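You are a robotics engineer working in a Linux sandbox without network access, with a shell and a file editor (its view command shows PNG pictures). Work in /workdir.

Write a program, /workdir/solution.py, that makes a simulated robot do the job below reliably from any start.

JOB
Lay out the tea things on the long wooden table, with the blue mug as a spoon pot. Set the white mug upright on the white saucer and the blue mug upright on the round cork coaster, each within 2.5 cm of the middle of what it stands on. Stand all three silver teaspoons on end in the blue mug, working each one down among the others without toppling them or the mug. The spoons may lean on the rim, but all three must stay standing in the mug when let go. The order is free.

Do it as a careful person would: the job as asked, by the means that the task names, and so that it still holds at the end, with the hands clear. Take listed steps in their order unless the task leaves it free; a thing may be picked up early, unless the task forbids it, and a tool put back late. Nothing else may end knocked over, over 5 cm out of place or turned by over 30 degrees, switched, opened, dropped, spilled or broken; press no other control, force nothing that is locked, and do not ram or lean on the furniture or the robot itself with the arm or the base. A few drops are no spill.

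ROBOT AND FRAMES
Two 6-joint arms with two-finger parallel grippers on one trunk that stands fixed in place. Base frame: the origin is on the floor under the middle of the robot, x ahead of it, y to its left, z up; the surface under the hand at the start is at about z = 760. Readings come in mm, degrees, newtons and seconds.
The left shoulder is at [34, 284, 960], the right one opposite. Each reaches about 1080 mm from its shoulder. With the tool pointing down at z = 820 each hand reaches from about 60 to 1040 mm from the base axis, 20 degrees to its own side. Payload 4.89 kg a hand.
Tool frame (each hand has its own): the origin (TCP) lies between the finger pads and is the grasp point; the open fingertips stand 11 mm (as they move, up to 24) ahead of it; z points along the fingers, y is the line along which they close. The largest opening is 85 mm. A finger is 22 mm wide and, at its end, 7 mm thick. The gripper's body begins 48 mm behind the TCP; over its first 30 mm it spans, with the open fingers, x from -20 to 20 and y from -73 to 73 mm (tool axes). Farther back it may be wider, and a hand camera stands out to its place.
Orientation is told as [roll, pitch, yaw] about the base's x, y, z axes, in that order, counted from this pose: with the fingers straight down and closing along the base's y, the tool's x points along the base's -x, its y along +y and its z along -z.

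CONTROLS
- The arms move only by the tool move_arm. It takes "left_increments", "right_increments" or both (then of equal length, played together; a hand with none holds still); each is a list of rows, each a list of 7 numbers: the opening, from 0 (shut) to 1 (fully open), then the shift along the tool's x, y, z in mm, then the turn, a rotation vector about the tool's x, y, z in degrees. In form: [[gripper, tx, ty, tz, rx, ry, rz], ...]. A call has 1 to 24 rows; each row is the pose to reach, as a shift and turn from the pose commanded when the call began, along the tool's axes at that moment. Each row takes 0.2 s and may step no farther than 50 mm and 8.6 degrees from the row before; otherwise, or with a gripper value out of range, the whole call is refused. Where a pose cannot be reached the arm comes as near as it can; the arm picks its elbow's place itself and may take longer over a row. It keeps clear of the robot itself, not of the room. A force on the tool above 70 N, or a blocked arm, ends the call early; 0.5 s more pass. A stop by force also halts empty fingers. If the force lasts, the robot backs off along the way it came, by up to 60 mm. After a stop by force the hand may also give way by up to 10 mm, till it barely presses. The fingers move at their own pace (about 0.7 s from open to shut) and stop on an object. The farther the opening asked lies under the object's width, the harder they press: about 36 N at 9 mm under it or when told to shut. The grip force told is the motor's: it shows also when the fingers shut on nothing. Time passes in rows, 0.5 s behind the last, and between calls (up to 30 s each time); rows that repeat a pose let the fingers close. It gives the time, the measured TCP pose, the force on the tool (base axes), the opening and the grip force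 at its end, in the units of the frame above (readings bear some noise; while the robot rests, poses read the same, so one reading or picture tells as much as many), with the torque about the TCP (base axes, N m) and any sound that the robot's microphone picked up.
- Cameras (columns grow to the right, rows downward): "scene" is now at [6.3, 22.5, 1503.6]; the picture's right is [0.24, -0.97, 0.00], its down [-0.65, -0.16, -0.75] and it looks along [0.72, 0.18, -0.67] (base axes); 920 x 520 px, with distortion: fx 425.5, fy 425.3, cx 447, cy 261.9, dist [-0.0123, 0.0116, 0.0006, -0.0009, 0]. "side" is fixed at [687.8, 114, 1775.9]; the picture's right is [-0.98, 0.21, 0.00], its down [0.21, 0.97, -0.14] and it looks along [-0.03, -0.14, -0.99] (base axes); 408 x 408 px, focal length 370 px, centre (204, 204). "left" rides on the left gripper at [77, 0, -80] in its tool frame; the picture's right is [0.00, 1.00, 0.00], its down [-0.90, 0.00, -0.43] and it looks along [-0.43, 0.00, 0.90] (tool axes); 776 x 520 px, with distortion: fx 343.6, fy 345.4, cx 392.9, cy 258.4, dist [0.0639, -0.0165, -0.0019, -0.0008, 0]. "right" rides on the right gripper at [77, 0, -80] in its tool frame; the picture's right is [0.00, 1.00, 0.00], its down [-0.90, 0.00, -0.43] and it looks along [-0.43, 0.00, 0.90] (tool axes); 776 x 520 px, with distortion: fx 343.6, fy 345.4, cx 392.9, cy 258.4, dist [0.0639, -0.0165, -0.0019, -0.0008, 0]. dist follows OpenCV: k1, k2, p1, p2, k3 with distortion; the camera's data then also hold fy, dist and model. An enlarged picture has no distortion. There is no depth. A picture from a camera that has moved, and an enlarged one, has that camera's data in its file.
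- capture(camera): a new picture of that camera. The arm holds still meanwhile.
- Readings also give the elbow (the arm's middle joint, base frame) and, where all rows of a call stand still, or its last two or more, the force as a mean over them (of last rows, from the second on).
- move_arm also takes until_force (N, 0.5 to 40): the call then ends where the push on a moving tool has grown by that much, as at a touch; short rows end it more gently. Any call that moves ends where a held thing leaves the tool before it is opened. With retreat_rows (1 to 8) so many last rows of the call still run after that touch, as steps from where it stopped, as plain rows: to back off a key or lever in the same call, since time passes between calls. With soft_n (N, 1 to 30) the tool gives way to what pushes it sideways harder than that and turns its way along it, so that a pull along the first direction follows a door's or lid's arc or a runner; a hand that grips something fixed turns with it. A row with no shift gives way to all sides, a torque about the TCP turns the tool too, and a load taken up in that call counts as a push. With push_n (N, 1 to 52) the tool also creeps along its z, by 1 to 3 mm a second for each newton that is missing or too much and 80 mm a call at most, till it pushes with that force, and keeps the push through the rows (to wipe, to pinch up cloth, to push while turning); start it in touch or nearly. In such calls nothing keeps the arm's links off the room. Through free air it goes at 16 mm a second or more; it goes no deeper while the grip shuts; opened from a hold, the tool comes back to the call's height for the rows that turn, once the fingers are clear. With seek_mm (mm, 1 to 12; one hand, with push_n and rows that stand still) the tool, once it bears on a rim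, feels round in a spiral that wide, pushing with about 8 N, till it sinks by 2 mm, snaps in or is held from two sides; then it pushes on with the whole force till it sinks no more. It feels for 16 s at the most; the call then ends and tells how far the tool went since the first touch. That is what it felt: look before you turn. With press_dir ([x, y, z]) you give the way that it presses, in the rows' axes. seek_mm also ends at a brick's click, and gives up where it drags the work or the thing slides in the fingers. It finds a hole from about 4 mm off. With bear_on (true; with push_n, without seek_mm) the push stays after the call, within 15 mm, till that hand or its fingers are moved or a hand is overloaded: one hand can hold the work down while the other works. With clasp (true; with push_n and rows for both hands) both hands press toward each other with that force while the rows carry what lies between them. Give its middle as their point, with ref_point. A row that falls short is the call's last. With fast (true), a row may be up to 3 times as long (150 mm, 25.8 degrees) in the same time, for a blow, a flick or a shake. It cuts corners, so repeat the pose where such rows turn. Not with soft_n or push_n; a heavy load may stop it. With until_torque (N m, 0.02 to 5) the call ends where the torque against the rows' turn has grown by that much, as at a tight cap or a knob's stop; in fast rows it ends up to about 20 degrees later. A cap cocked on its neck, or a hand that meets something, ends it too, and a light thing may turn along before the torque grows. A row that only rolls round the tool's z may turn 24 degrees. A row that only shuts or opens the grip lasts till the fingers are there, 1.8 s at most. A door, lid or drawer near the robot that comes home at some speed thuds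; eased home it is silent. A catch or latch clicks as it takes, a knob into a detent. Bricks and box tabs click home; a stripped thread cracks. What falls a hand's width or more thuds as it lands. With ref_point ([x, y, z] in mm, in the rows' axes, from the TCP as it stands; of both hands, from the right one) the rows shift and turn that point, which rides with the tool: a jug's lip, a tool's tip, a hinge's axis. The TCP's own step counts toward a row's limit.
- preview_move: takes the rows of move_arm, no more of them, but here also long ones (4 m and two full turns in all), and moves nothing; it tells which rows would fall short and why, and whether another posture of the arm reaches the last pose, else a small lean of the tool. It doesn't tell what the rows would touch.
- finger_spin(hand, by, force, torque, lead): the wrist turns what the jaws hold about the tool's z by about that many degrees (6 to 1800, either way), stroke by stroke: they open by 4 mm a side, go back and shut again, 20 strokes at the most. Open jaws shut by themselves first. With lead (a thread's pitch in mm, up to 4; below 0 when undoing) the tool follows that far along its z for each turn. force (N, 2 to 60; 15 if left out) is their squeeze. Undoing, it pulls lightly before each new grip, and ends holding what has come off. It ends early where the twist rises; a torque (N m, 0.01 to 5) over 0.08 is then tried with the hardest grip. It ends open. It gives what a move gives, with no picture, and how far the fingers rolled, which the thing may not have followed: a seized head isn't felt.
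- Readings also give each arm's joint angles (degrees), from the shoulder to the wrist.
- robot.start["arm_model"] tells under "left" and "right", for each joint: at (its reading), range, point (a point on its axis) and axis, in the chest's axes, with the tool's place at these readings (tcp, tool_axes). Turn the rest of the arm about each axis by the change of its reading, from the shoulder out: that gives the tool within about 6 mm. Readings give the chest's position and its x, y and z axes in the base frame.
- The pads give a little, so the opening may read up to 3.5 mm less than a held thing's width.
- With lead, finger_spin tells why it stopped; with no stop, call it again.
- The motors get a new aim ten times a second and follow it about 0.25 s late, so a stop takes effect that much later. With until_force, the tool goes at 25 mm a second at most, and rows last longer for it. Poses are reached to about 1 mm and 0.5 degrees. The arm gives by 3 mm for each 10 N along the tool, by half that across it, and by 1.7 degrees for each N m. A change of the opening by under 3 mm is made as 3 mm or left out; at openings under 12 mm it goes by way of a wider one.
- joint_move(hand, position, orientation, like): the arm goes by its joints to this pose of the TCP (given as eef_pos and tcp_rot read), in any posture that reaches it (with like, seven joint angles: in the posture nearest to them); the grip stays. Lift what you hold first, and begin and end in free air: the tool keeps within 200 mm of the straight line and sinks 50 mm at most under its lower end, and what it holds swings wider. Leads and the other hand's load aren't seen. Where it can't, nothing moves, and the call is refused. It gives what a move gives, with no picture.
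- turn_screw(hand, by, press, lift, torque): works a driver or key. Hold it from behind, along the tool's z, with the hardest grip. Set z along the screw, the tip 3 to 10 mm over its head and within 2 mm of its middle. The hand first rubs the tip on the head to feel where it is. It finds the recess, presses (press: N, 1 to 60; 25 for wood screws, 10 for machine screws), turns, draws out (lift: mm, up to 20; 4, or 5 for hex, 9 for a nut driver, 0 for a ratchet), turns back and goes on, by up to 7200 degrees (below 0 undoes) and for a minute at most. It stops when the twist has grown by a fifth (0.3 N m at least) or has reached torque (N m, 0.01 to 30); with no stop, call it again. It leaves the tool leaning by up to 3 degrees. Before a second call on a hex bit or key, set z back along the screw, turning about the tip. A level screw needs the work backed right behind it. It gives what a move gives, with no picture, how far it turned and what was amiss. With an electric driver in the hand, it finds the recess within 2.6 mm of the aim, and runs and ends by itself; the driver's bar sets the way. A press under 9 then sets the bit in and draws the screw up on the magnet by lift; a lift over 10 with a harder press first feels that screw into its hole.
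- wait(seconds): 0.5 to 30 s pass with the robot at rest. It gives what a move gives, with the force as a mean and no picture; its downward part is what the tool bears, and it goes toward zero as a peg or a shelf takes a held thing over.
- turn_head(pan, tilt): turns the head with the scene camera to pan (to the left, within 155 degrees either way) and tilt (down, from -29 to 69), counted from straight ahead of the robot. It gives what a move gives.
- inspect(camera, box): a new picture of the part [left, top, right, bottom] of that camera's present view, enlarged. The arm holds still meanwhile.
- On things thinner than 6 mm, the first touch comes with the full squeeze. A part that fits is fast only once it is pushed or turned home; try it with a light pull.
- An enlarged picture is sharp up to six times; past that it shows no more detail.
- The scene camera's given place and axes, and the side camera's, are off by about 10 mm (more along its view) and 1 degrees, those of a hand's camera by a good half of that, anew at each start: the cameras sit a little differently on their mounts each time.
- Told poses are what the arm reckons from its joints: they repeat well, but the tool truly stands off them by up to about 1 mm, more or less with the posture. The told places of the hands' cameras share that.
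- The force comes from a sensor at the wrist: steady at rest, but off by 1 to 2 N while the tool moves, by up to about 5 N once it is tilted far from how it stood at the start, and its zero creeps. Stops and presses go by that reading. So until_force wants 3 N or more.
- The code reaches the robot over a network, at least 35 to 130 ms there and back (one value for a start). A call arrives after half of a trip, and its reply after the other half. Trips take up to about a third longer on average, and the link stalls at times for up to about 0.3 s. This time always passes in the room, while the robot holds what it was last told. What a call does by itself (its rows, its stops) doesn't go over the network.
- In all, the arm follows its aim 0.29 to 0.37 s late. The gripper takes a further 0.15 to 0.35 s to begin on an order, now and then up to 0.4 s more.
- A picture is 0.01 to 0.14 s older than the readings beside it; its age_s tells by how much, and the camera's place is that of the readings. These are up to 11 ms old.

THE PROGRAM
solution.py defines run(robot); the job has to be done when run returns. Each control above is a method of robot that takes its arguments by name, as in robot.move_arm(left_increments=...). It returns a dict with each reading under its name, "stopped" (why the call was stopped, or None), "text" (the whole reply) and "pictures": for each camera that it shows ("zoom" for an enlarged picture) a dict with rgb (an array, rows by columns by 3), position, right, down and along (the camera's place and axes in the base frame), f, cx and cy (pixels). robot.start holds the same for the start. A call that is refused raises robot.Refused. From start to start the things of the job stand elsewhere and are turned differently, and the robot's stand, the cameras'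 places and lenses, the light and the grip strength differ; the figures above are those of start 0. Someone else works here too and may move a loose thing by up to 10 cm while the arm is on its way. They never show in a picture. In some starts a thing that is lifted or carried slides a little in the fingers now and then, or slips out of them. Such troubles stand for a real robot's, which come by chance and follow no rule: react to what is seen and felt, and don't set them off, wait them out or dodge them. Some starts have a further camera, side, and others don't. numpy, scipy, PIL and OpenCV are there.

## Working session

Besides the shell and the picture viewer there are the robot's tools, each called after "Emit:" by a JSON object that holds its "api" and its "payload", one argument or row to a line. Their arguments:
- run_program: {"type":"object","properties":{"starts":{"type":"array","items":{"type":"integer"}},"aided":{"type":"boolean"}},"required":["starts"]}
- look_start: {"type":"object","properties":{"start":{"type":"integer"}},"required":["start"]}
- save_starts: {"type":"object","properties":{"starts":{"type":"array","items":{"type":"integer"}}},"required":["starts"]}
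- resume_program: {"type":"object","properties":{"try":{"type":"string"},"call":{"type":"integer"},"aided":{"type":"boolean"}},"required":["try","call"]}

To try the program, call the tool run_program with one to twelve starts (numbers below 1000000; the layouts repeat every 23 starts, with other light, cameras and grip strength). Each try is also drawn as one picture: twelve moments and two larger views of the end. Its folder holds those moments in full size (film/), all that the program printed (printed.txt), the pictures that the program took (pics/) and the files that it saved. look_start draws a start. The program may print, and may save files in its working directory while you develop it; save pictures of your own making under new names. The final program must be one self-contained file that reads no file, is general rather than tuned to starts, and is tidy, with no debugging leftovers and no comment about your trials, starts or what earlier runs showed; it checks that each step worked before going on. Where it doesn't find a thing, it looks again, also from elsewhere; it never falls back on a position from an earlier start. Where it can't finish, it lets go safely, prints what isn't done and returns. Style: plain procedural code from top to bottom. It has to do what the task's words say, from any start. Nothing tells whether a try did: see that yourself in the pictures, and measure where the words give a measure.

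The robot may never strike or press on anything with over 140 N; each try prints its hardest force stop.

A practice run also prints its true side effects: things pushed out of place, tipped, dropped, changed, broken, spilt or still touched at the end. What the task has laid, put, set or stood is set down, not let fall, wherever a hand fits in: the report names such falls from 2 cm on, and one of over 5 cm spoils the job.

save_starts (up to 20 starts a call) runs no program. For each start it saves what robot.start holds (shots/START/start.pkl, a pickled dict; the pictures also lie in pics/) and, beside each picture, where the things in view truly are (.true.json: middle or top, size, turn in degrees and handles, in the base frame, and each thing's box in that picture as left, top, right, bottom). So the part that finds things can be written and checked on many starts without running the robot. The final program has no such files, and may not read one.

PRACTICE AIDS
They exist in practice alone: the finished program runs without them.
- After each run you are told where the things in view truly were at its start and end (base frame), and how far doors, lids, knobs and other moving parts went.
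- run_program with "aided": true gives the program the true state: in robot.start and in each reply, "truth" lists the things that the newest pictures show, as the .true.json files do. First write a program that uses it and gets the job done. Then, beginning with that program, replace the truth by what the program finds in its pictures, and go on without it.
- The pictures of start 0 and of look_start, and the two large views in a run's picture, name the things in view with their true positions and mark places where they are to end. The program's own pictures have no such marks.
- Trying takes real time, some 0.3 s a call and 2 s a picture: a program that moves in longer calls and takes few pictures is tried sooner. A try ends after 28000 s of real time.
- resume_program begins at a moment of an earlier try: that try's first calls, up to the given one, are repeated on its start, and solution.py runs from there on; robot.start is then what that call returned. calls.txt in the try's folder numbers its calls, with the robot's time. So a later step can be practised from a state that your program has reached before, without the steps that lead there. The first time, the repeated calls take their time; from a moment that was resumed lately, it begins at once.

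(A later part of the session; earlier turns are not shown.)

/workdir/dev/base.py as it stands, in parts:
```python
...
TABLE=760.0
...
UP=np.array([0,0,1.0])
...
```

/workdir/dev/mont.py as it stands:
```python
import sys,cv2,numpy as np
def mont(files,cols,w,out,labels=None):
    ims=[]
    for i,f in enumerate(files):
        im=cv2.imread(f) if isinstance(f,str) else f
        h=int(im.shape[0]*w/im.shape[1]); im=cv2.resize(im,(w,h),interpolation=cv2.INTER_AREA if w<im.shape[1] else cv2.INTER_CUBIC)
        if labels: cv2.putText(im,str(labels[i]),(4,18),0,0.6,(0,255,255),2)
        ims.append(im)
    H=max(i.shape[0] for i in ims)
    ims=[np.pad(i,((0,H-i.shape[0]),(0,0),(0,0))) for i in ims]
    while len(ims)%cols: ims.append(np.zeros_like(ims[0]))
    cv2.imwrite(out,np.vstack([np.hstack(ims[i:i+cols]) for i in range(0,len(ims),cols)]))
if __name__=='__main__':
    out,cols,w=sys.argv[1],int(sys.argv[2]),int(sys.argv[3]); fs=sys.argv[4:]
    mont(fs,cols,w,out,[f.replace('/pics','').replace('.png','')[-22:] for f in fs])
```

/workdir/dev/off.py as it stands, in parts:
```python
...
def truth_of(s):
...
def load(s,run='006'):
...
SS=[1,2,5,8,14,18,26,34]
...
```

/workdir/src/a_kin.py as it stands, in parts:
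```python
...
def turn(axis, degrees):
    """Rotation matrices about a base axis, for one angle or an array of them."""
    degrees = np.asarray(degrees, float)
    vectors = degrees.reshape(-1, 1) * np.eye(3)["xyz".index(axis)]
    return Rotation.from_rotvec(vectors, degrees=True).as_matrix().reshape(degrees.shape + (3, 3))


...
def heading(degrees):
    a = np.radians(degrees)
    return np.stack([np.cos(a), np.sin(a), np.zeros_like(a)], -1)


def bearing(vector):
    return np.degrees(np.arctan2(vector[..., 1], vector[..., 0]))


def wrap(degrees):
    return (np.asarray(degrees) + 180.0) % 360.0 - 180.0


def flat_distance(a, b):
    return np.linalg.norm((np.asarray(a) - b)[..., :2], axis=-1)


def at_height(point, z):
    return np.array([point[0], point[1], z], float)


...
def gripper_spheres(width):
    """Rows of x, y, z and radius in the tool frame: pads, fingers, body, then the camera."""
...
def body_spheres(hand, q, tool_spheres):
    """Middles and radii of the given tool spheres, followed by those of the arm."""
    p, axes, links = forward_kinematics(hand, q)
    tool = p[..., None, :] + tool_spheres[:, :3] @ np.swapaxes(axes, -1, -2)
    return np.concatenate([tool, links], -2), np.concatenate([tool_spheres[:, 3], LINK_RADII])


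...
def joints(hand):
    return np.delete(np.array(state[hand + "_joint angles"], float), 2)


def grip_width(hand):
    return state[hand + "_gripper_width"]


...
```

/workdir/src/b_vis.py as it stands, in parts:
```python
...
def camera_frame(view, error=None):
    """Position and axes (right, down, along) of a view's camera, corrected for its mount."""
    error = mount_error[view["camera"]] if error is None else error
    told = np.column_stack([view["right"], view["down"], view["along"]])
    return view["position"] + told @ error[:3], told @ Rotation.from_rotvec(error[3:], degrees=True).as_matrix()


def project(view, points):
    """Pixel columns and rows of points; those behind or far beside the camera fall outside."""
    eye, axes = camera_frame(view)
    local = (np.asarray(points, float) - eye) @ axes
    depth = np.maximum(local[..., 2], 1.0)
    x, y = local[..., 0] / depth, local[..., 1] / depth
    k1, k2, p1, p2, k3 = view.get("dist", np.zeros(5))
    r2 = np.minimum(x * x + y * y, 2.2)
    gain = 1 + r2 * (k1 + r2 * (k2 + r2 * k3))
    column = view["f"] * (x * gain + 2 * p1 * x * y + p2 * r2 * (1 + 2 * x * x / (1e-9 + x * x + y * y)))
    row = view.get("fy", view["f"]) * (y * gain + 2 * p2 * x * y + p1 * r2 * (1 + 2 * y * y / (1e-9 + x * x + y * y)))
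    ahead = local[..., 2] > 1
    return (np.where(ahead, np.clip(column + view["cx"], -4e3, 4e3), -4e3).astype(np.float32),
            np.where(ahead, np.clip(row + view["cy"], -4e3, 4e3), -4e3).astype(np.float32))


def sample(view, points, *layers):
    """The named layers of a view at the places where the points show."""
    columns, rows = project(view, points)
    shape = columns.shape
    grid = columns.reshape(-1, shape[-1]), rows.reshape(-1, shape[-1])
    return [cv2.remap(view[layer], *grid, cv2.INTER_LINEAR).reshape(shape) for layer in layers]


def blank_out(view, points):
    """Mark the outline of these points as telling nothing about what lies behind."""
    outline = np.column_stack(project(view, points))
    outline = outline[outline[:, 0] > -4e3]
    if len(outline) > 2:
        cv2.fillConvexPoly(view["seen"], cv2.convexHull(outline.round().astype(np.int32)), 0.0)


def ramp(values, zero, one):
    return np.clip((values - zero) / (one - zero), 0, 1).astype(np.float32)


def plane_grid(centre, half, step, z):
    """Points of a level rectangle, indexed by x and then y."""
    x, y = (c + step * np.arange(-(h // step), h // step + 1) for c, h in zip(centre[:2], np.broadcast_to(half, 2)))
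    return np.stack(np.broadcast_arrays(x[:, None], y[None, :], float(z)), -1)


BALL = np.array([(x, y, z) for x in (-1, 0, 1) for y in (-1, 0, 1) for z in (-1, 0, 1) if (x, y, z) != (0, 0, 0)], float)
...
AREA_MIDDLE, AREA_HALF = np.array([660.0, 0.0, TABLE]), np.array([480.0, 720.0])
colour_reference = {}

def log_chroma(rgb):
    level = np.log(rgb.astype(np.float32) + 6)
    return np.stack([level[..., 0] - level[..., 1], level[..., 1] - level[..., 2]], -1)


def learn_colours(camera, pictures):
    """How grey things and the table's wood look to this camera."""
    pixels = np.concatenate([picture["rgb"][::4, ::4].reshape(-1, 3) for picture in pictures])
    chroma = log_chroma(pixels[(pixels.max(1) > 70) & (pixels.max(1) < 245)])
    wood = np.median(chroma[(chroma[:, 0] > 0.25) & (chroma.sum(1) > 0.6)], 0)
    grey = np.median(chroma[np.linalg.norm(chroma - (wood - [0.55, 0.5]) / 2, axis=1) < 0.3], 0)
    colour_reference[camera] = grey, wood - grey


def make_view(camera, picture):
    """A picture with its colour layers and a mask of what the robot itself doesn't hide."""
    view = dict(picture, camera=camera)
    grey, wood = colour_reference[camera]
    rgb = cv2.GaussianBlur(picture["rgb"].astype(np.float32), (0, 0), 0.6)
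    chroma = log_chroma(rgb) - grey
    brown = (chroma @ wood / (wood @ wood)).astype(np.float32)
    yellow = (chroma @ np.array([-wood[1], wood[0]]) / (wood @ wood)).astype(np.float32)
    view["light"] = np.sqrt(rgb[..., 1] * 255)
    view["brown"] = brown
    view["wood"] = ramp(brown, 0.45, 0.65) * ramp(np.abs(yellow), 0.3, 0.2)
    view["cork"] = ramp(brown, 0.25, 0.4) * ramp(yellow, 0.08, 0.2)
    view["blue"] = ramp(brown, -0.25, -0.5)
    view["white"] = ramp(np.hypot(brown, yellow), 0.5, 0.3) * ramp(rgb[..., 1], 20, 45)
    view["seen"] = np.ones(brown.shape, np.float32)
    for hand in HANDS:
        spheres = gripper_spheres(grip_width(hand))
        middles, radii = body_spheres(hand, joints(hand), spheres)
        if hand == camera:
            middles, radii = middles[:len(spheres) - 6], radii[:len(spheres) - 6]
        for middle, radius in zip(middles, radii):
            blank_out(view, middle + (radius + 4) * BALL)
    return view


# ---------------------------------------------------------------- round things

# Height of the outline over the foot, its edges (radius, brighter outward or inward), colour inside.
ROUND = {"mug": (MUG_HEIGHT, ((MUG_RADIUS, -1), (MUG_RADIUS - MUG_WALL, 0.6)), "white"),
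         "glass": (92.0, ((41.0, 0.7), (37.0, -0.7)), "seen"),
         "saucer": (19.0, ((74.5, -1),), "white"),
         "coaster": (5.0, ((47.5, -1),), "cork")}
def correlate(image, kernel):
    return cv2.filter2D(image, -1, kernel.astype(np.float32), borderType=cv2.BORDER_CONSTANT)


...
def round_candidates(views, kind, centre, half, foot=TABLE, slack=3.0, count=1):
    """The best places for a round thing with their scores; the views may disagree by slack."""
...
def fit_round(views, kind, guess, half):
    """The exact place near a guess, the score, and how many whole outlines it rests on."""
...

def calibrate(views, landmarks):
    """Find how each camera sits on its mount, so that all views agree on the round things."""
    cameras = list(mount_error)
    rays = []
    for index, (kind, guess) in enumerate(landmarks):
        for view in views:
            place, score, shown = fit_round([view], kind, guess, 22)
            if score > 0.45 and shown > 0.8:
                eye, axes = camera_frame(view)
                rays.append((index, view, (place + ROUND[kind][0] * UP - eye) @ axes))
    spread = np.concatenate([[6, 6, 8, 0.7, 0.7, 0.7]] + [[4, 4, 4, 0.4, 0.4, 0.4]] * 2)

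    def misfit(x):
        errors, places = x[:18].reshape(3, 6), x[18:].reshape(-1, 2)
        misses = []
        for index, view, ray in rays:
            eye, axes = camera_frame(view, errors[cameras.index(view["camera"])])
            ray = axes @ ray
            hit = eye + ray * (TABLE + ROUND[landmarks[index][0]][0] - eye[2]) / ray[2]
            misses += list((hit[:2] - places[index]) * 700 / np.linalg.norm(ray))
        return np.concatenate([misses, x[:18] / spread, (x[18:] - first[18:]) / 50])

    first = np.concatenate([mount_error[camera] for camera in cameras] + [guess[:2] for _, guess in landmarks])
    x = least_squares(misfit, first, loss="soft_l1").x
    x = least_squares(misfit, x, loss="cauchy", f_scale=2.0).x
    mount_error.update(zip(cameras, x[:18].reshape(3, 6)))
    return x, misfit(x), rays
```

View /workdir/dev/m1.png

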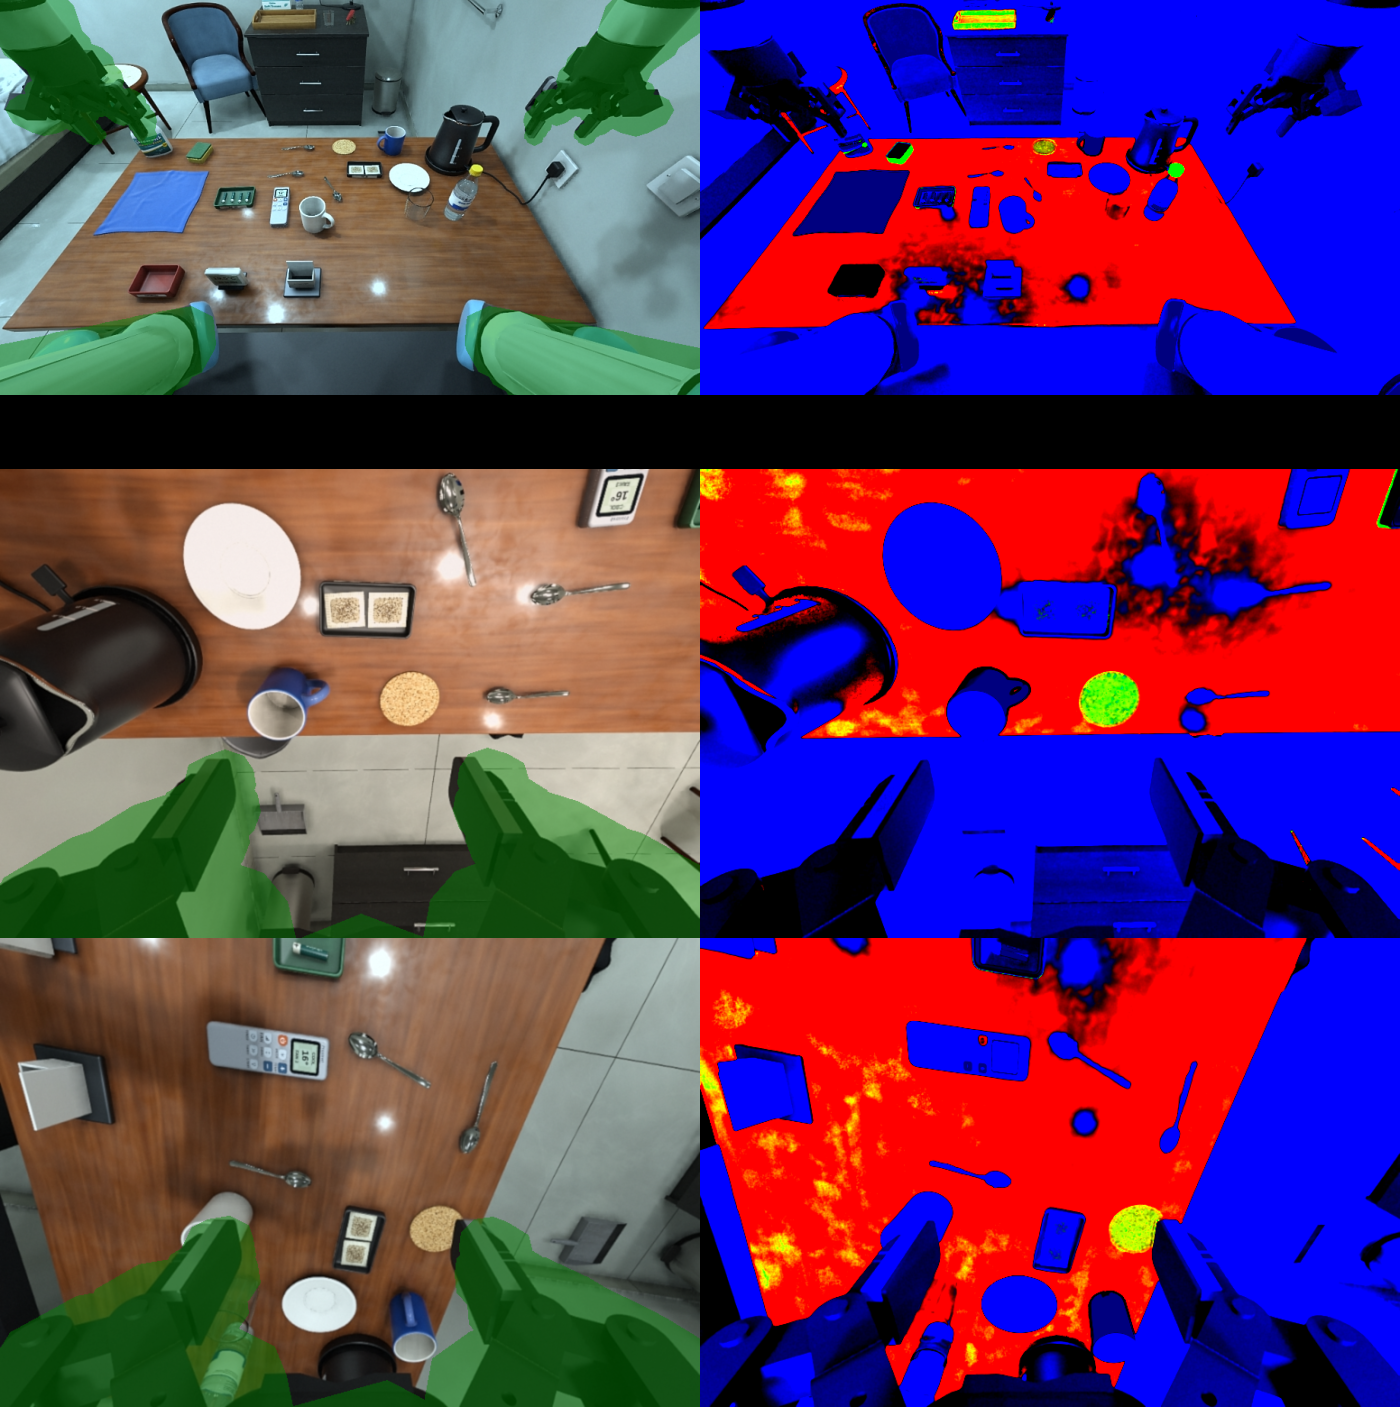

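```bash
cd /workdir; python3 - <<'E'
s=open('src/b_vis.py').read()
a=s.index('def learn_colours'); b=s.index('def make_view')
s=s[:a]+'''def learn_colours(camera, pictures):
    """How the table's wood and grey things look to this camera."""
    on_table, anywhere = [], []
    for picture in pictures:
        rgb = cv2.blur(picture["rgb"], (3, 3))
        columns, rows = project(dict(picture, camera=camera), plane_grid(AREA_MIDDLE, (220, 350), 8, TABLE))
        inside = (columns > 0) & (columns < rgb.shape[1]) & (rows > 0) & (rows < 0.63 * rgb.shape[0])
        on_table.append(rgb[rows[inside].astype(int), columns[inside].astype(int)])
        anywhere.append(rgb[::4, ::4].reshape(-1, 3))
    on_table, anywhere = log_chroma(np.concatenate(on_table)), np.concatenate(anywhere)
    anywhere = log_chroma(anywhere[(anywhere.max(1) > 70) & (anywhere.max(1) < 245)])
    wood = np.median(on_table[on_table.sum(1) > np.percentile(on_table.sum(1), 25)], 0)
    grey = wood - WOOD_TINT
    for radius in (0.3, 0.2, 0.15):
        near = anywhere[np.linalg.norm(anywhere - grey, axis=1) < radius]
        grey = np.median(near, 0) if len(near) > 50 else grey
    colour_reference[camera] = grey, wood - grey


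'''+s[b:]
s=s.replace("colour_reference = {}","WOOD_TINT = np.array([0.48, 0.35])          # log(red / green), log(green / blue), counted from grey\ncolour_reference = {}")
s=s.replace('''    r2 = np.minimum(x * x + y * y, 2.2)
    gain = 1 + r2 * (k1 + r2 * (k2 + r2 * k3))
    column = view["f"] * (x * gain + 2 * p1 * x * y + p2 * r2 * (1 + 2 * x * x / (1e-9 + x * x + y * y)))
    row = view.get("fy", view["f"]) * (y * gain + 2 * p2 * x * y + p1 * r2 * (1 + 2 * y * y / (1e-9 + x * x + y * y)))
''','''    r2 = np.minimum(x * x + y * y, 2.2)
    gain = 1 + r2 * (k1 + r2 * (k2 + r2 * k3)) + np.clip(2 * p1 * y + 2 * p2 * x, -0.05, 0.05)
    column = view["f"] * (x * gain + p2 * r2)
    row = view.get("fy", view["f"]) * (y * gain + p1 * r2)
''')
open('src/b_vis.py','w').write(s)
E
cat > dev/t2.py <<'E'
exec(open('dev/off.py').read())
CAL={}
for s in SS:
    t0=time.time()
    V=load(s); T=truth_of(s); views=list(V.values())
    L=[]; out=''
    for kind,n in (('mug',2),('saucer',1),('coaster',1),('glass',1)):
        c=round_candidates(views,kind,AREA_MIDDLE,AREA_HALF,slack=10,count=n+1)
        out+=f' {kind}:'+' '.join(f'{sc:.2f}' for p,sc in c)
        if kind!='glass': L+=[(kind,p) for p,sc in c[:n]]
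        else: out+=str(c[0][0][:2])
    print(s,out)
    x,res,rays=calibrate(views,L)
    r=res[:2*len(rays)].reshape(-1,2)
    print('  err',x[:18].reshape(3,6).round(1).tolist())
    print('  rays',[sum(v['camera']==c for _,v,_ in rays) for c in mount_error],'rms',[np.sqrt((r[[i==k for i,_,_ in rays]]**2).mean()).round(2).item() for k in range(4)],'max',np.abs(r).max().round(1))
    for kind,g in L:
        p,sc,sh=fit_round(views,kind,g,22)
        n=min(('blue mug','white mug','saucer','coaster'),key=lambda n:flat_distance(T[n][0],p))
        print(f'   {n} {(p-T[n][0])[:2]} {sc:.2f} {sh:.1f}',end='')
    print(' t',round(time.time()-t0,1)); CAL[s]=dict(mount_error)
pickle.dump(CAL,open('dev/cal.pkl','wb'))
E
python3 dev/t2.py
```

```text
1  mug:0.78 0.58 0.19 saucer:0.87 0.22 coaster:0.76 0.12 glass:0.51 0.19[ 542. -262.]
  err [[1.1, -1.4, 4.9, -0.3, 0.0, 1.6], [1.4, 0.6, -8.4, -0.3, -0.0, 0.3], [0.5, 3.4, -2.0, -0.0, -0.0, 0.0]]
  rays [8, 11, 19] rms [0.46, 0.43, 0.71, 0.75] max 1.8
   white mug [ 0.1 -0.3] 1.20 10.1   blue mug [ 0.3 -1. ] 1.20 7.9   saucer [ 0.1 -1.9] 0.96 11.8   coaster [ 0.1 -0.8] 0.68 13.1 t 13.3
2  mug:0.66 0.57 0.18 saucer:0.80 0.19 coaster:0.57 0.10 glass:0.37 0.21[ 540. -212.]
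  err [[0.7, 2.7, -3.0, -0.3, 0.4, -0.0], [-2.4, 0.3, 6.4, 0.2, 0.1, -0.5], [-5.6, 6.9, -1.4, -0.1, -0.4, 0.5]]
  rays [8, 13, 21] rms [0.65, 0.57, 0.41, 1.33] max 5.6
   white mug [-0.2  0.5] 1.30 10.7   blue mug [-0.4  1. ] 1.24 9.4   saucer [ 0.1 -0. ] 0.97 11.9   coaster [-0.4  0.1] 0.63 13.8 t 13.5
5  mug:0.69 0.57 0.18 saucer:0.75 0.21 coaster:0.66 0.15 glass:0.34 0.19[ 594. -208.]
  err [[0.0, 0.0, 0.0, 0.0, 0.0, 0.0], [3.6, 4.5, -9.8, 0.3, -0.1, 0.1], [4.0, -0.5, -10.8, -0.0, 0.4, 0.6]]
  rays [0, 14, 18] rms [0.74, 0.28, 0.68, 0.66] max 2.5
   white mug [0.9 0.2] 1.06 10.9   blue mug [0.5 1.1] 1.08 9.5   saucer [ 1.  -0.1] 0.83 11.8   coaster [1.2 0.3] 0.59 13.7 t 13.3
8  mug:0.74 0.50 0.24 saucer:0.77 0.20 coaster:0.66 0.12 glass:0.40 0.22[710. 258.]
  err [[4.7, -1.4, -17.1, -0.5, 0.2, -1.2], [2.5, 8.1, -0.9, 0.3, 0.8, 0.2], [-1.5, 2.2, -1.2, 0.0, 0.3, 0.0]]
  rays [8, 17, 7] rms [0.45, 0.52, 0.88, 1.28] max 3.3
   white mug [ 0.6 -1.2] 1.23 11.2   blue mug [ 0.4 -3.1] 1.36 5.1   saucer [ 0.2 -1.5] 0.97 9.7   coaster [ 1.7 -2.2] 0.65 10.9 t 12.6
14  mug:0.65 0.61 0.19 saucer:0.81 0.22 coaster:0.61 0.12 glass:0.48 0.22[ 588. -162.]
  err [[1.8, -4.9, -4.4, -0.8, -0.0, -0.6], [3.8, -0.6, 2.0, 0.5, 0.1, -0.0], [-7.6, 4.4, -1.2, 0.3, -0.2, 0.2]]
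  rays [8, 16, 17] rms [0.55, 0.33, 0.45, 1.47] max 5.4
   white mug [-0.6 -0.4] 1.11 12.0   blue mug [-1.3  0.4] 1.29 11.0   saucer [-0.5 -0.4] 0.97 11.7   coaster [-0.7 -1.6] 0.72 11.2 t 12.7
18  mug:0.76 0.63 0.20 saucer:0.80 0.26 coaster:0.60 0.11 glass:0.53 0.21[ 538. -160.]
  err [[-1.0, -7.3, 7.2, -0.5, 0.4, 0.1], [0.6, -0.2, 3.0, 0.3, 0.1, 0.4], [-2.0, -2.6, 10.3, 0.3, -0.2, -0.1]]
  rays [8, 15, 19] rms [0.54, 0.72, 0.57, 2.44] max 6.1
   blue mug [-1.   0.9] 1.32 10.7   white mug [0.1 0.8] 1.30 11.1   saucer [-0.5  0.5] 0.96 11.8   coaster [1.9 0.2] 0.69 12.5 t 12.8
26  mug:0.73 0.68 0.20 saucer:0.83 0.23 coaster:0.66 0.12 glass:0.48 0.21[ 540. -156.]
  err [[12.0, -1.6, 7.0, -0.2, -0.1, -0.0], [-3.8, -2.0, 4.4, 0.2, -0.4, -0.0], [-4.9, -3.8, -4.3, 0.3, 0.2, -0.4]]
  rays [8, 15, 20] rms [0.37, 0.44, 0.59, 0.77] max 1.8
   blue mug [-0.1  1.6] 1.35 11.0   white mug [-0.8  0.9] 1.29 11.2   saucer [0.  0.4] 0.96 11.8   coaster [-1.   1.3] 0.72 13.0 t 11.7
34  mug:0.63 0.61 0.17 saucer:0.80 0.20 coaster:0.62 0.11 glass:0.46 0.19[ 544. -260.]
  err [[4.0, -1.2, 6.0, -0.3, 0.2, 0.6], [1.8, 0.8, 4.7, 0.2, -0.5, -0.1], [3.1, 1.3, -6.5, -0.5, 0.9, 0.5]]
  rays [8, 14, 19] rms [0.72, 0.77, 0.71, 1.58] max 4.9
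   white mug [1.5 0.4] 1.22 10.3   blue mug [-1.1  0.6] 1.22 9.9   saucer [-0.5  0.2] 0.97 11.7   coaster [ 0.7 -1.2] 0.71 13.6 t 12.0
```

```bash
cd /workdir; cat > dev/t3.py <<'E'
exec(open('dev/off.py').read())
CAL=pickle.load(open('dev/cal.pkl','rb'))
acc={}
ims=[]
for s in [1,5,14,26]:
    V=load(s); T=truth_of(s); mount_error.update(CAL[s])
    gl=round_candidates(list(V.values()),'glass',AREA_MIDDLE,AREA_HALF)[0][0]
    for n,c,z in (('coaster',T['coaster'][0],765),('saucer',T['saucer'][0],779),('blue',T['blue mug'][0],855),('white',T['white mug'][0],855),('glass',gl,852)):
        r=np.arange(25,85,.25); X=at_height(c,z)+heading(np.arange(0,360,5.))[:,None,:]*r[None,:,None]
        for k,v in V.items():
            if 'head' in k: continue
            l,m=sample(v,X,'light','seen')
            if m.min()>.9: acc.setdefault(n,[]).append(l.mean(0))
    if s==5:
        for k in('head','headz'):
            for n in('saucer','white mug','blue mug','coaster'): 
                p,sc,sh=fit_round([V[k]],n.split()[-1],T[n][0],50); print(k,n,p-T[n][0],round(sc,2),round(sh,2))
for n,a in acc.items():
    g=np.gradient(np.mean(a,0),.25); print(n,'min at',r[g.argmin()],g.min().round(1),'max at',r[g.argmax()],g.max().round(1))
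E
python3 dev/t3.py
```

```text
head saucer [-40.8   4.9   0. ] 0.94 1.0
head white mug [-32.1   0.4   0. ] 1.2 1.0
head blue mug [-50.    8.1   0. ] 0.33 1.0
head coaster [-49.4  -1.7   0. ] 0.83 1.0
headz saucer [-42.3   4.5   0. ] 0.72 1.0
headz white mug [-32.9  -0.4   0. ] 1.37 1.0
headz blue mug [  3.6 -27.    0. ] 0.2 1.0
headz coaster [-50.   -2.1   0. ] 0.46 1.0
coaster min at 49.75 -15.0 max at 55.75 1.4
saucer min at 75.25 -29.0 max at 82.5 1.4
blue min at 39.0 -19.1 max at 35.25 11.1
white min at 40.25 -20.1 max at 35.75 14.4
glass min at 37.0 -10.7 max at 40.5 9.4
```

```bash
cd /workdir; python3 - <<'E'
s=open('src/b_vis.py').read()
s=s.replace('''((MUG_RADIUS, -1), (MUG_RADIUS - MUG_WALL, 0.6))''','''((39.5, -1), (35.5, 0.6))''').replace("((41.0, 0.7), (37.0, -0.7))","((40.5, 0.7), (37.0, -0.7))").replace("74.5","75.0").replace("47.5","49.8")
a=s.index('    view["seen"] = np.ones'); b=s.index('# ---------------------------------------------------------------- round')
s=s[:a]+'''    view["metal"] = ramp(brown, 0.9, 0.15)
    view["robot"] = []
    for hand in HANDS:
        spheres = gripper_spheres(grip_width(hand))
        body = list(zip(*body_spheres(hand, joints(hand), spheres)))
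        view["robot"] += body[:len(spheres) - 6] if hand == camera else body
    mask_robot(view)
    return view


def mask_robot(view):
    view["seen"] = np.ones(view["rgb"].shape[:2], np.float32)
    for middle, radius in view["robot"]:
        blank_out(view, middle + (1.08 * radius + 3.5) * BALL)


def sharpness(view, points):
    """Pixels per square mm of table at these points."""
    eye = camera_frame(view)[0]
    distance = np.linalg.norm(points - eye, axis=-1)
    return view["f"] ** 2 * max(eye[2] - TABLE, 1) / distance ** 3


'''+s[b:]
a=s.index('def calibrate')
s=s[:a]+'''def calibrate(views, landmarks, rough):
    """Find how each camera sits on its mount, so that all views agree on the round things."""
    cameras = list(mount_error)
    rays = []
    for index, (kind, guess) in enumerate(landmarks):
        for view in views:
            start = guess
            if rough:
                start = round_candidates([view], kind, guess, 90 if view["camera"] == "scene" else 30, slack=0)[0][0]
            place, score, shown = fit_round([view], kind, start, 6)
            if score > 0.5 and shown > 0.8:
                eye, axes = camera_frame(view)
                rays.append((index, view, (place + ROUND[kind][0] * UP - eye) @ axes))
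    spread = np.concatenate([[7, 7, 10, 1, 1, 1]] + [[4, 4, 6, 0.4, 0.4, 0.4]] * 2)
    first = np.concatenate([mount_error[camera] for camera in cameras] + [guess[:2] for _, guess in landmarks])

    def misfit(x):
        errors, places = x[:18].reshape(3, 6), x[18:].reshape(-1, 2)
        misses = []
        for index, view, ray in rays:
            eye, axes = camera_frame(view, errors[cameras.index(view["camera"])])
            ray = axes @ ray
            hit = eye + ray * (TABLE + ROUND[landmarks[index][0]][0] - eye[2]) / ray[2]
            misses += list((hit[:2] - places[index]) * 900 / np.linalg.norm(ray))
        return np.concatenate([misses, x[:18] / spread, (x[18:] - first[18:]) / 50])

    x = least_squares(misfit, first, loss="soft_l1").x
    x = least_squares(misfit, x, loss="cauchy", f_scale=2.0).x
    mount_error.update(zip(cameras, x[:18].reshape(3, 6)))
    for view in views:
        mask_robot(view)
    return [(kind, at_height(place, TABLE)) for (kind, _), place in zip(landmarks, x[18:].reshape(-1, 2))]


def colour_share(views, points, colour):
    """How much of the points (along their last axis) shows in that colour, over all views."""
    total, weight = 0.0, 0.0
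    for view in views:
        value, seen = sample(view, points, colour, "seen")
        total, weight = total + (value * seen).sum(-1), weight + seen.sum(-1)
    return total / np.maximum(weight, 1.0)


def blueness(views, foot):
    """How blue a mug's outer wall is, on the sides that face the cameras."""
    shares = []
    for view in views:
        eye = camera_frame(view)[0]
        if flat_distance(eye, foot) > MUG_RADIUS + 0.15 * (eye[2] - foot[2]):
            wall = MUG_RADIUS * heading(bearing(eye - foot) + np.linspace(-35, 35, 8))
            points = (foot + wall + np.arange(25, 75, 10)[:, None, None] * UP).reshape(1, -1, 3)
            blue, seen = sample(view, points, "blue", "seen")
            if seen.mean() > 0.3:
                shares.append((blue * seen).sum() / seen.sum())
    return float(np.mean(shares)) if shares else 0.5


HANDLE_LOOP = np.array([(56, 79), (64, 77), (70, 69), (72, 59), (70, 48), (65, 38), (57, 29)], float)


def handle_bearing(views, name, foot):
    angles = np.arange(-180.0, 180.0, 3.0)
    points = foot + heading(angles)[:, None] * HANDLE_LOOP[:, :1] + HANDLE_LOOP[:, 1:] * UP
    share = colour_share(views, points, name.split()[0])
    return float(angles[ndimage.gaussian_filter1d(share, 1.5, mode="wrap").argmax()])


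# ---------------------------------------------------------------- spoons

def spoon_shape(grow):
    """A lying spoon's outline, widened by grow, in its own frame: x toward the bowl, z from the table."""
    along = np.arange(-64.0, 18.0, 4.0)
    width = np.interp(along, [-45, 15], [4.2, 1.9]) + grow
    height = np.interp(along, [-45, 15], [2.0, 13.0])
    handle = [np.column_stack([along, side * np.maximum(width, 0), height]) for side in (-1, 1)]
    end = heading(np.linspace(120, 240, 7)) * (4.2 + grow) + [-65.8, 0, 2]
    bowl = heading(np.linspace(-150, 150, 30)) * [22.5 + grow, 14 + grow, 0] + [47.5, 0, 10.5]
    return np.concatenate(handle + [end, end, bowl])


def metal_map(views, centre, half):
    """The views blended on the table's plane: where it isn't wood, and where any view reaches."""
    grid = plane_grid(centre, half, 1.5, TABLE + 7)
    total, weight = 0.0, 0.0
    for view in views:
        metal, seen = sample(view, grid, "metal", "seen")
        seen = seen * np.minimum(sharpness(view, grid), 0.6)
        total, weight = total + metal * seen, weight + seen
    return grid, np.where(weight > 0.01, total / np.maximum(weight, 0.01), 0.3).astype(np.float32)


def spoon_candidates(views, centre, half, count):
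    """The best places and headings for a lying spoon, with their scores."""
    grid, metal = metal_map(views, centre, np.add(half, 90))
    offsets = plane_grid((0, 0), 84, 1.5, 0)
    best, best_yaw = np.full(metal.shape, -1.0), np.zeros(metal.shape)
    for yaw in np.arange(-180.0, 180.0, 4.0):
        x, y = offsets @ heading(yaw), offsets @ heading(yaw + 90)
        oval = np.hypot((x - 47.5) / 22.5, y / 14)
        shaft = (x > -66) & (x < 15)
        parts = (shaft & (np.abs(y) < 2.2), shaft & (np.abs(y - 10) < 2.5), shaft & (np.abs(y + 10) < 2.5),
                 oval < 0.85, (oval > 1.25) & (oval < 1.55) & (x > 25), np.hypot(x + 78, y) < 4)
        handle, one_side, other_side, bowl, around, behind = (correlate(metal, part / part.sum()) for part in parts)
        slim, full = handle - np.maximum(one_side, other_side), bowl - around
        score = 0.5 * np.minimum(slim, full) + 0.2 * (slim + full) + 0.1 * (handle - behind)
        best_yaw[score > best] = yaw
        best = np.maximum(best, score)
    best[(np.abs(grid[..., :2] - centre[:2]) > half).any(-1)] = -1
    found = []
    for _ in range(count):
        peak = np.unravel_index(best.argmax(), best.shape)
        place, yaw = at_height(grid[peak], TABLE), best_yaw[peak]
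        found.append((place, yaw, float(best[peak])))
        x, y = (grid - place) @ heading(yaw), (grid - place) @ heading(yaw + 90)
        best[(np.abs(x) < 80) & (np.abs(y) < 14) | (np.hypot(x, y) < 25)] = -1
        same_bowl = flat_distance(grid + 47.5 * heading(best_yaw), place + 47.5 * heading(yaw)) < 20
        best[same_bowl] = -1
    return found


def fit_spoon(views, place, yaw):
    """The exact place and heading of a lying spoon near a guess, and the contrast along its outline."""
    inner, outer = spoon_shape(-1.8), spoon_shape(2.2)
    steps = np.array([(a, b, c) for a in range(-3, 4) for b in range(-3, 4) for c in range(-3, 4)], float)
    for size in (2.0, 0.8, 0.3):
        places = place + size * (steps[:, :1] * heading(yaw) + steps[:, 1:2] * heading(yaw + 90))
        yaws = yaw + size * steps[:, 2]
        back = np.swapaxes(turn("z", yaws), 1, 2)
        total, weight = 0.0, 0.0
        for view in views:
            metal_in, seen_in = sample(view, places[:, None] + inner @ back, "metal", "seen")
            metal_out, seen_out = sample(view, places[:, None] + outer @ back, "metal", "seen")
            seen = seen_in * seen_out * min(sharpness(view, place), 2.0)
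            total, weight = total + ((metal_in - metal_out) * seen).sum(1), weight + seen.sum(1)
        contrast = total / max(weight.max(), 1.0)
        place, yaw = places[contrast.argmax()], float(wrap(yaws[contrast.argmax()]))
    return place, yaw, float(contrast.max())


# ---------------------------------------------------------------- what stands in the way

CELL = 8.0
CELLS = plane_grid(AREA_MIDDLE, AREA_HALF, CELL, TABLE)
LEVELS = TABLE + CELL * np.arange(46)


def carve_heights(views):
    """The table's outline and an upper bound on the height of everything on it.

    A point in the air is free once bare wood has been seen through it.
    """
    for view in views:
        view["bare"] = cv2.erode(view["wood"] * ramp(view["light"], 70, 90), np.ones((2, 2))) * view["seen"]
    votes = sum(sample(view, CELLS, "bare")[0] > 0.6 for view in views)
    parts, _ = ndimage.label(ndimage.binary_opening(votes >= 2, iterations=2))
    largest = parts == np.bincount(parts[parts > 0]).argmax()
    corners = cv2.boxPoints(cv2.minAreaRect(np.argwhere(largest)[:, ::-1].astype(np.float32)))
    table = cv2.fillConvexPoly(np.zeros(votes.shape, np.uint8), corners.round().astype(np.int32), 1) > 0
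    inner = ndimage.binary_erosion(table, iterations=2)
    heights, rising = np.zeros(votes.shape), inner.copy()
    for z in LEVELS[1:33]:
        points = CELLS + (z - TABLE) * UP
        free, solid = 0, 0
        for view in views:
            bare, seen = sample(view, points, "bare", "seen")
            eye = camera_frame(view)[0]
            behind = eye + (points - eye) * (eye[2] - TABLE) / (eye[2] - z)
            free = free + (bare > 0.6)
            solid = solid + ((bare < 0.3) & (seen > 0.9) & map_value(inner, behind))
        hidden = free < np.where(solid >= 3, 2, 1)
        rising &= hidden
        heights[rising | (hidden & (solid >= 3) & inner)] = z - TABLE
    return table, heights


def map_value(cells, points):
    index = np.rint((points[..., :2] - CELLS[0, 0, :2]) / CELL).astype(int)
    return cells[np.clip(index[..., 0], 0, cells.shape[0] - 1), np.clip(index[..., 1], 0, cells.shape[1] - 1)]


'''
open('src/b_vis.py','w').write(s)
E
cat > dev/t2.py <<'E'
exec(open('dev/off.py').read())
CAL={}; ims=[]
for s in SS:
    t0=time.time()
    V=load(s); T=truth_of(s); views=list(V.values()); hv=[v for v in views if v['camera']!='scene']
    L=[]
    for kind,n in (('mug',2),('saucer',1),('coaster',1)):
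        L+=[(kind,p) for p,sc in round_candidates(hv,kind,AREA_MIDDLE,AREA_HALF,slack=10,count=n)]
    L=calibrate(views,calibrate(views,L,True),False)
    print(s,np.array(list(mount_error.values())).round(1).tolist())
    for kind,g in L:
        p,sc,sh=fit_round(views,kind,g,6)
        n=min(('blue mug','white mug','saucer','coaster'),key=lambda n:flat_distance(T[n][0],p))
        print(f'   {n} {(p-T[n][0])[:2]} {sc:.2f}',(round(blueness(views,p),2),handle_bearing(views,n,p)-T[n][1]) if kind=='mug' else '',end='')
    t1=time.time(); print()
    for p,yaw,sc in spoon_candidates(views,AREA_MIDDLE,AREA_HALF-[60,200],5):
        p,yaw,c=fit_spoon(views,p,yaw); tp,ty=min(T['spoons'],key=lambda t:flat_distance(t[0],p))
        print(f'   {(p-tp)[:2]} {wrap(yaw-ty):.1f} s{sc:.2f} c{c:.2f};',end='')
    t2=time.time()
    table,H=carve_heights(views)
    print(' t',round(t1-t0),round(t2-t1),round(time.time()-t2)); CAL[s]=dict(mount_error)
    im=cv2.applyColorMap(np.clip(H,0,255).astype(np.uint8),cv2.COLORMAP_TURBO); im[~table]=128; im[table&(H==0)]=0
    ims.append(cv2.resize(im[::-1,::-1],None,fx=3,fy=3,interpolation=0))
mont(ims,3,543,'dev/m1.png',SS)
pickle.dump(CAL,open('dev/cal.pkl','wb'))
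E
rm dev/m1.png; python3 dev/t2.py
```

```text
1 [[1.7, 2.5, 9.4, 0.0, 0.0, 1.7], [1.0, -0.3, -8.4, -0.4, -0.0, 0.3], [0.4, 3.2, -2.1, -0.1, 0.0, -0.0]]
   white mug [-0.  -0.5] 1.35 (0.0, 0.0)   blue mug [ 0.1 -1.2] 1.27 (0.94, -2.0)   saucer [ 0.1 -1.8] 0.97    coaster [ 1.  -0.8] 0.94 
   [ 0.4 -0.6] -0.2 s0.75 c0.64;   [ 0.9 -1. ] 0.0 s0.74 c0.60;   [1.3 0.2] 0.0 s0.61 c0.51;   [ 120.  -102.2] 173.8 s0.27 c0.17;   [  61.6 -104.6] -7.5 s0.26 c0.15; t 11 16 1
2 [[2.5, 2.2, -6.3, -0.3, 0.3, -0.1], [-2.5, 1.1, 5.7, 0.3, 0.2, -0.4], [-5.6, 6.5, -1.4, -0.2, -0.3, 0.3]]
   white mug [-0.4  0.4] 1.41 (0.0, 0.0)   blue mug [-0.4  1.2] 1.22 (0.92, -2.0)   saucer [0.2 0.1] 0.98    coaster [-0.2  0.8] 0.85 
   [-1.6  0.8] 0.3 s0.76 c0.60;   [-0.9  0. ] 1.2 s0.71 c0.61;   [-1.6  0.3] 0.2 s0.69 c0.54;   [-402.4  238. ] -101.4 s0.31 c0.11;   [ 123.  -149.7] -96.7 s0.27 c0.17; t 11 16 1
5 [[1.8, -2.4, -3.4, 1.5, -0.2, 0.0], [4.3, 3.9, -9.9, 0.2, -0.2, 0.1], [3.8, -1.2, -10.9, -0.1, 0.4, 0.6]]
   white mug [0.8 0.2] 1.41 (0.0, 0.0)   blue mug [0.3 0.8] 1.32 (0.89, 1.0)   saucer [ 1. -0.] 0.98    coaster [0.9 0.3] 0.94 
   [-0.5 -0.2] 0.0 s0.74 c0.61;   [ 0.2 -0.4] 0.0 s0.74 c0.60;   [ 0.1 -0.5] 0.8 s0.64 c0.52;   [ 203.7 -111.5] 98.0 s0.27 c0.19;   [ 143.8 -114.8] -84.5 s0.26 c0.14; t 11 16 1
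8 [[6.7, -2.8, -19.6, -0.6, 0.1, -1.1], [3.6, 8.8, -1.9, 0.4, 0.7, 0.2], [-2.1, 1.2, -0.1, -0.1, 0.5, 0.1]]
   white mug [ 0.6 -1.4] 1.33 (0.0, 0.0)   blue mug [ 0.1 -2.7] 1.36 (0.91, 1.0)   saucer [-0.1 -1.2] 0.97    coaster [ 0.4 -2.3] 0.89 
   [ 1.6 -1.4] 0.5 s0.71 c0.56;   [ 1.4 -1.7] 0.8 s0.71 c0.59;   [ 0.8 -1.3] 0.0 s0.68 c0.56;   [-127.7  126.4] 108.5 s0.27 c0.15;   [-72.  125.1] -72.8 s0.27 c0.14; t 11 16 1
14 [[3.6, -5.4, -6.0, -0.8, -0.1, -0.6], [4.3, -0.3, 1.8, 0.5, 0.1, -0.1], [-7.8, 4.7, -1.6, 0.4, -0.2, 0.3]]
   white mug [-0.6 -0.4] 1.28 (0.0, 0.0)   blue mug [-1.1  0.3] 1.28 (0.92, 1.0)   saucer [-0.3 -0.5] 0.97    coaster [-0.1 -0.9] 0.92 
   [-0.7 -1.2] 0.3 s0.71 c0.58;   [-0.4 -1.7] 0.1 s0.61 c0.50;   [-0.9 -2. ] 0.3 s0.59 c0.55;   [ 203.1 -111.7] 97.3 s0.26 c0.18;   [ 143.2 -111.6] -84.9 s0.25 c0.14; t 11 17 1
18 [[-1.2, -9.7, 5.9, -0.7, 0.4, 0.0], [0.4, -0.4, 3.3, 0.3, 0.1, 0.4], [-2.3, -3.2, 10.2, 0.2, -0.1, -0.2]]
   blue mug [-1.1  1.1] 1.33 (0.92, -2.0)   white mug [0.1 0.8] 1.40 (0.0, 0.0)   saucer [-0.4  0.5] 0.97    coaster [0.8 0.7] 0.88 
   [-0.1  0.6] 0.3 s0.72 c0.65;   [ 0.4 -1. ] -0.3 s0.71 c0.56;   [ 1.1 -0.2] 0.7 s0.65 c0.52;   [144.9 -17.6] 149.3 s0.27 c0.18;   [-384.5   86.4] -178.2 s0.26 c0.12; t 11 17 1
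26 [[14.8, -1.5, 6.6, -0.2, -0.2, -0.0], [-4.6, -2.7, 4.9, 0.1, -0.3, 0.0], [-5.1, -3.7, -4.3, 0.3, 0.2, -0.4]]
   white mug [-0.8  0.8] 1.43 (0.0, 0.0)   blue mug [-0.2  1.7] 1.37 (0.95, 1.0)   saucer [0.1 0.5] 0.97    coaster [-0.5  1.7] 0.94 
   [-1.4  0.5] 0.7 s0.74 c0.59;   [-2.1  1.8] 0.3 s0.73 c0.60;   [-2.   1.3] 0.4 s0.67 c0.58;   [ 128.5 -166.3] 75.3 s0.27 c0.18;   [-359.5  255.9] -103.8 s0.26 c0.11; t 12 16 1
34 [[4.8, -0.8, 5.5, -0.3, 0.1, 0.6], [1.8, 0.9, 4.4, 0.2, -0.5, -0.1], [2.6, 0.6, -7.0, -0.6, 1.0, 0.4]]
   white mug [1.3 0.4] 1.32 (0.0, 0.0)   blue mug [-0.9  0.6] 1.24 (0.91, -2.0)   saucer [-0.4  0. ] 0.97    coaster [ 0.6 -0.8] 0.93 
   [ 0.8 -1.2] -0.3 s0.76 c0.63;   [ 1.  -0.2] 0.1 s0.72 c0.64;   [ 1.3 -0.8] 0.0 s0.64 c0.54;   [  70.7 -127.2] 61.3 s0.27 c0.15;   [ 125.  -126.7] -111.8 s0.26 c0.17; t 11 16 1
```

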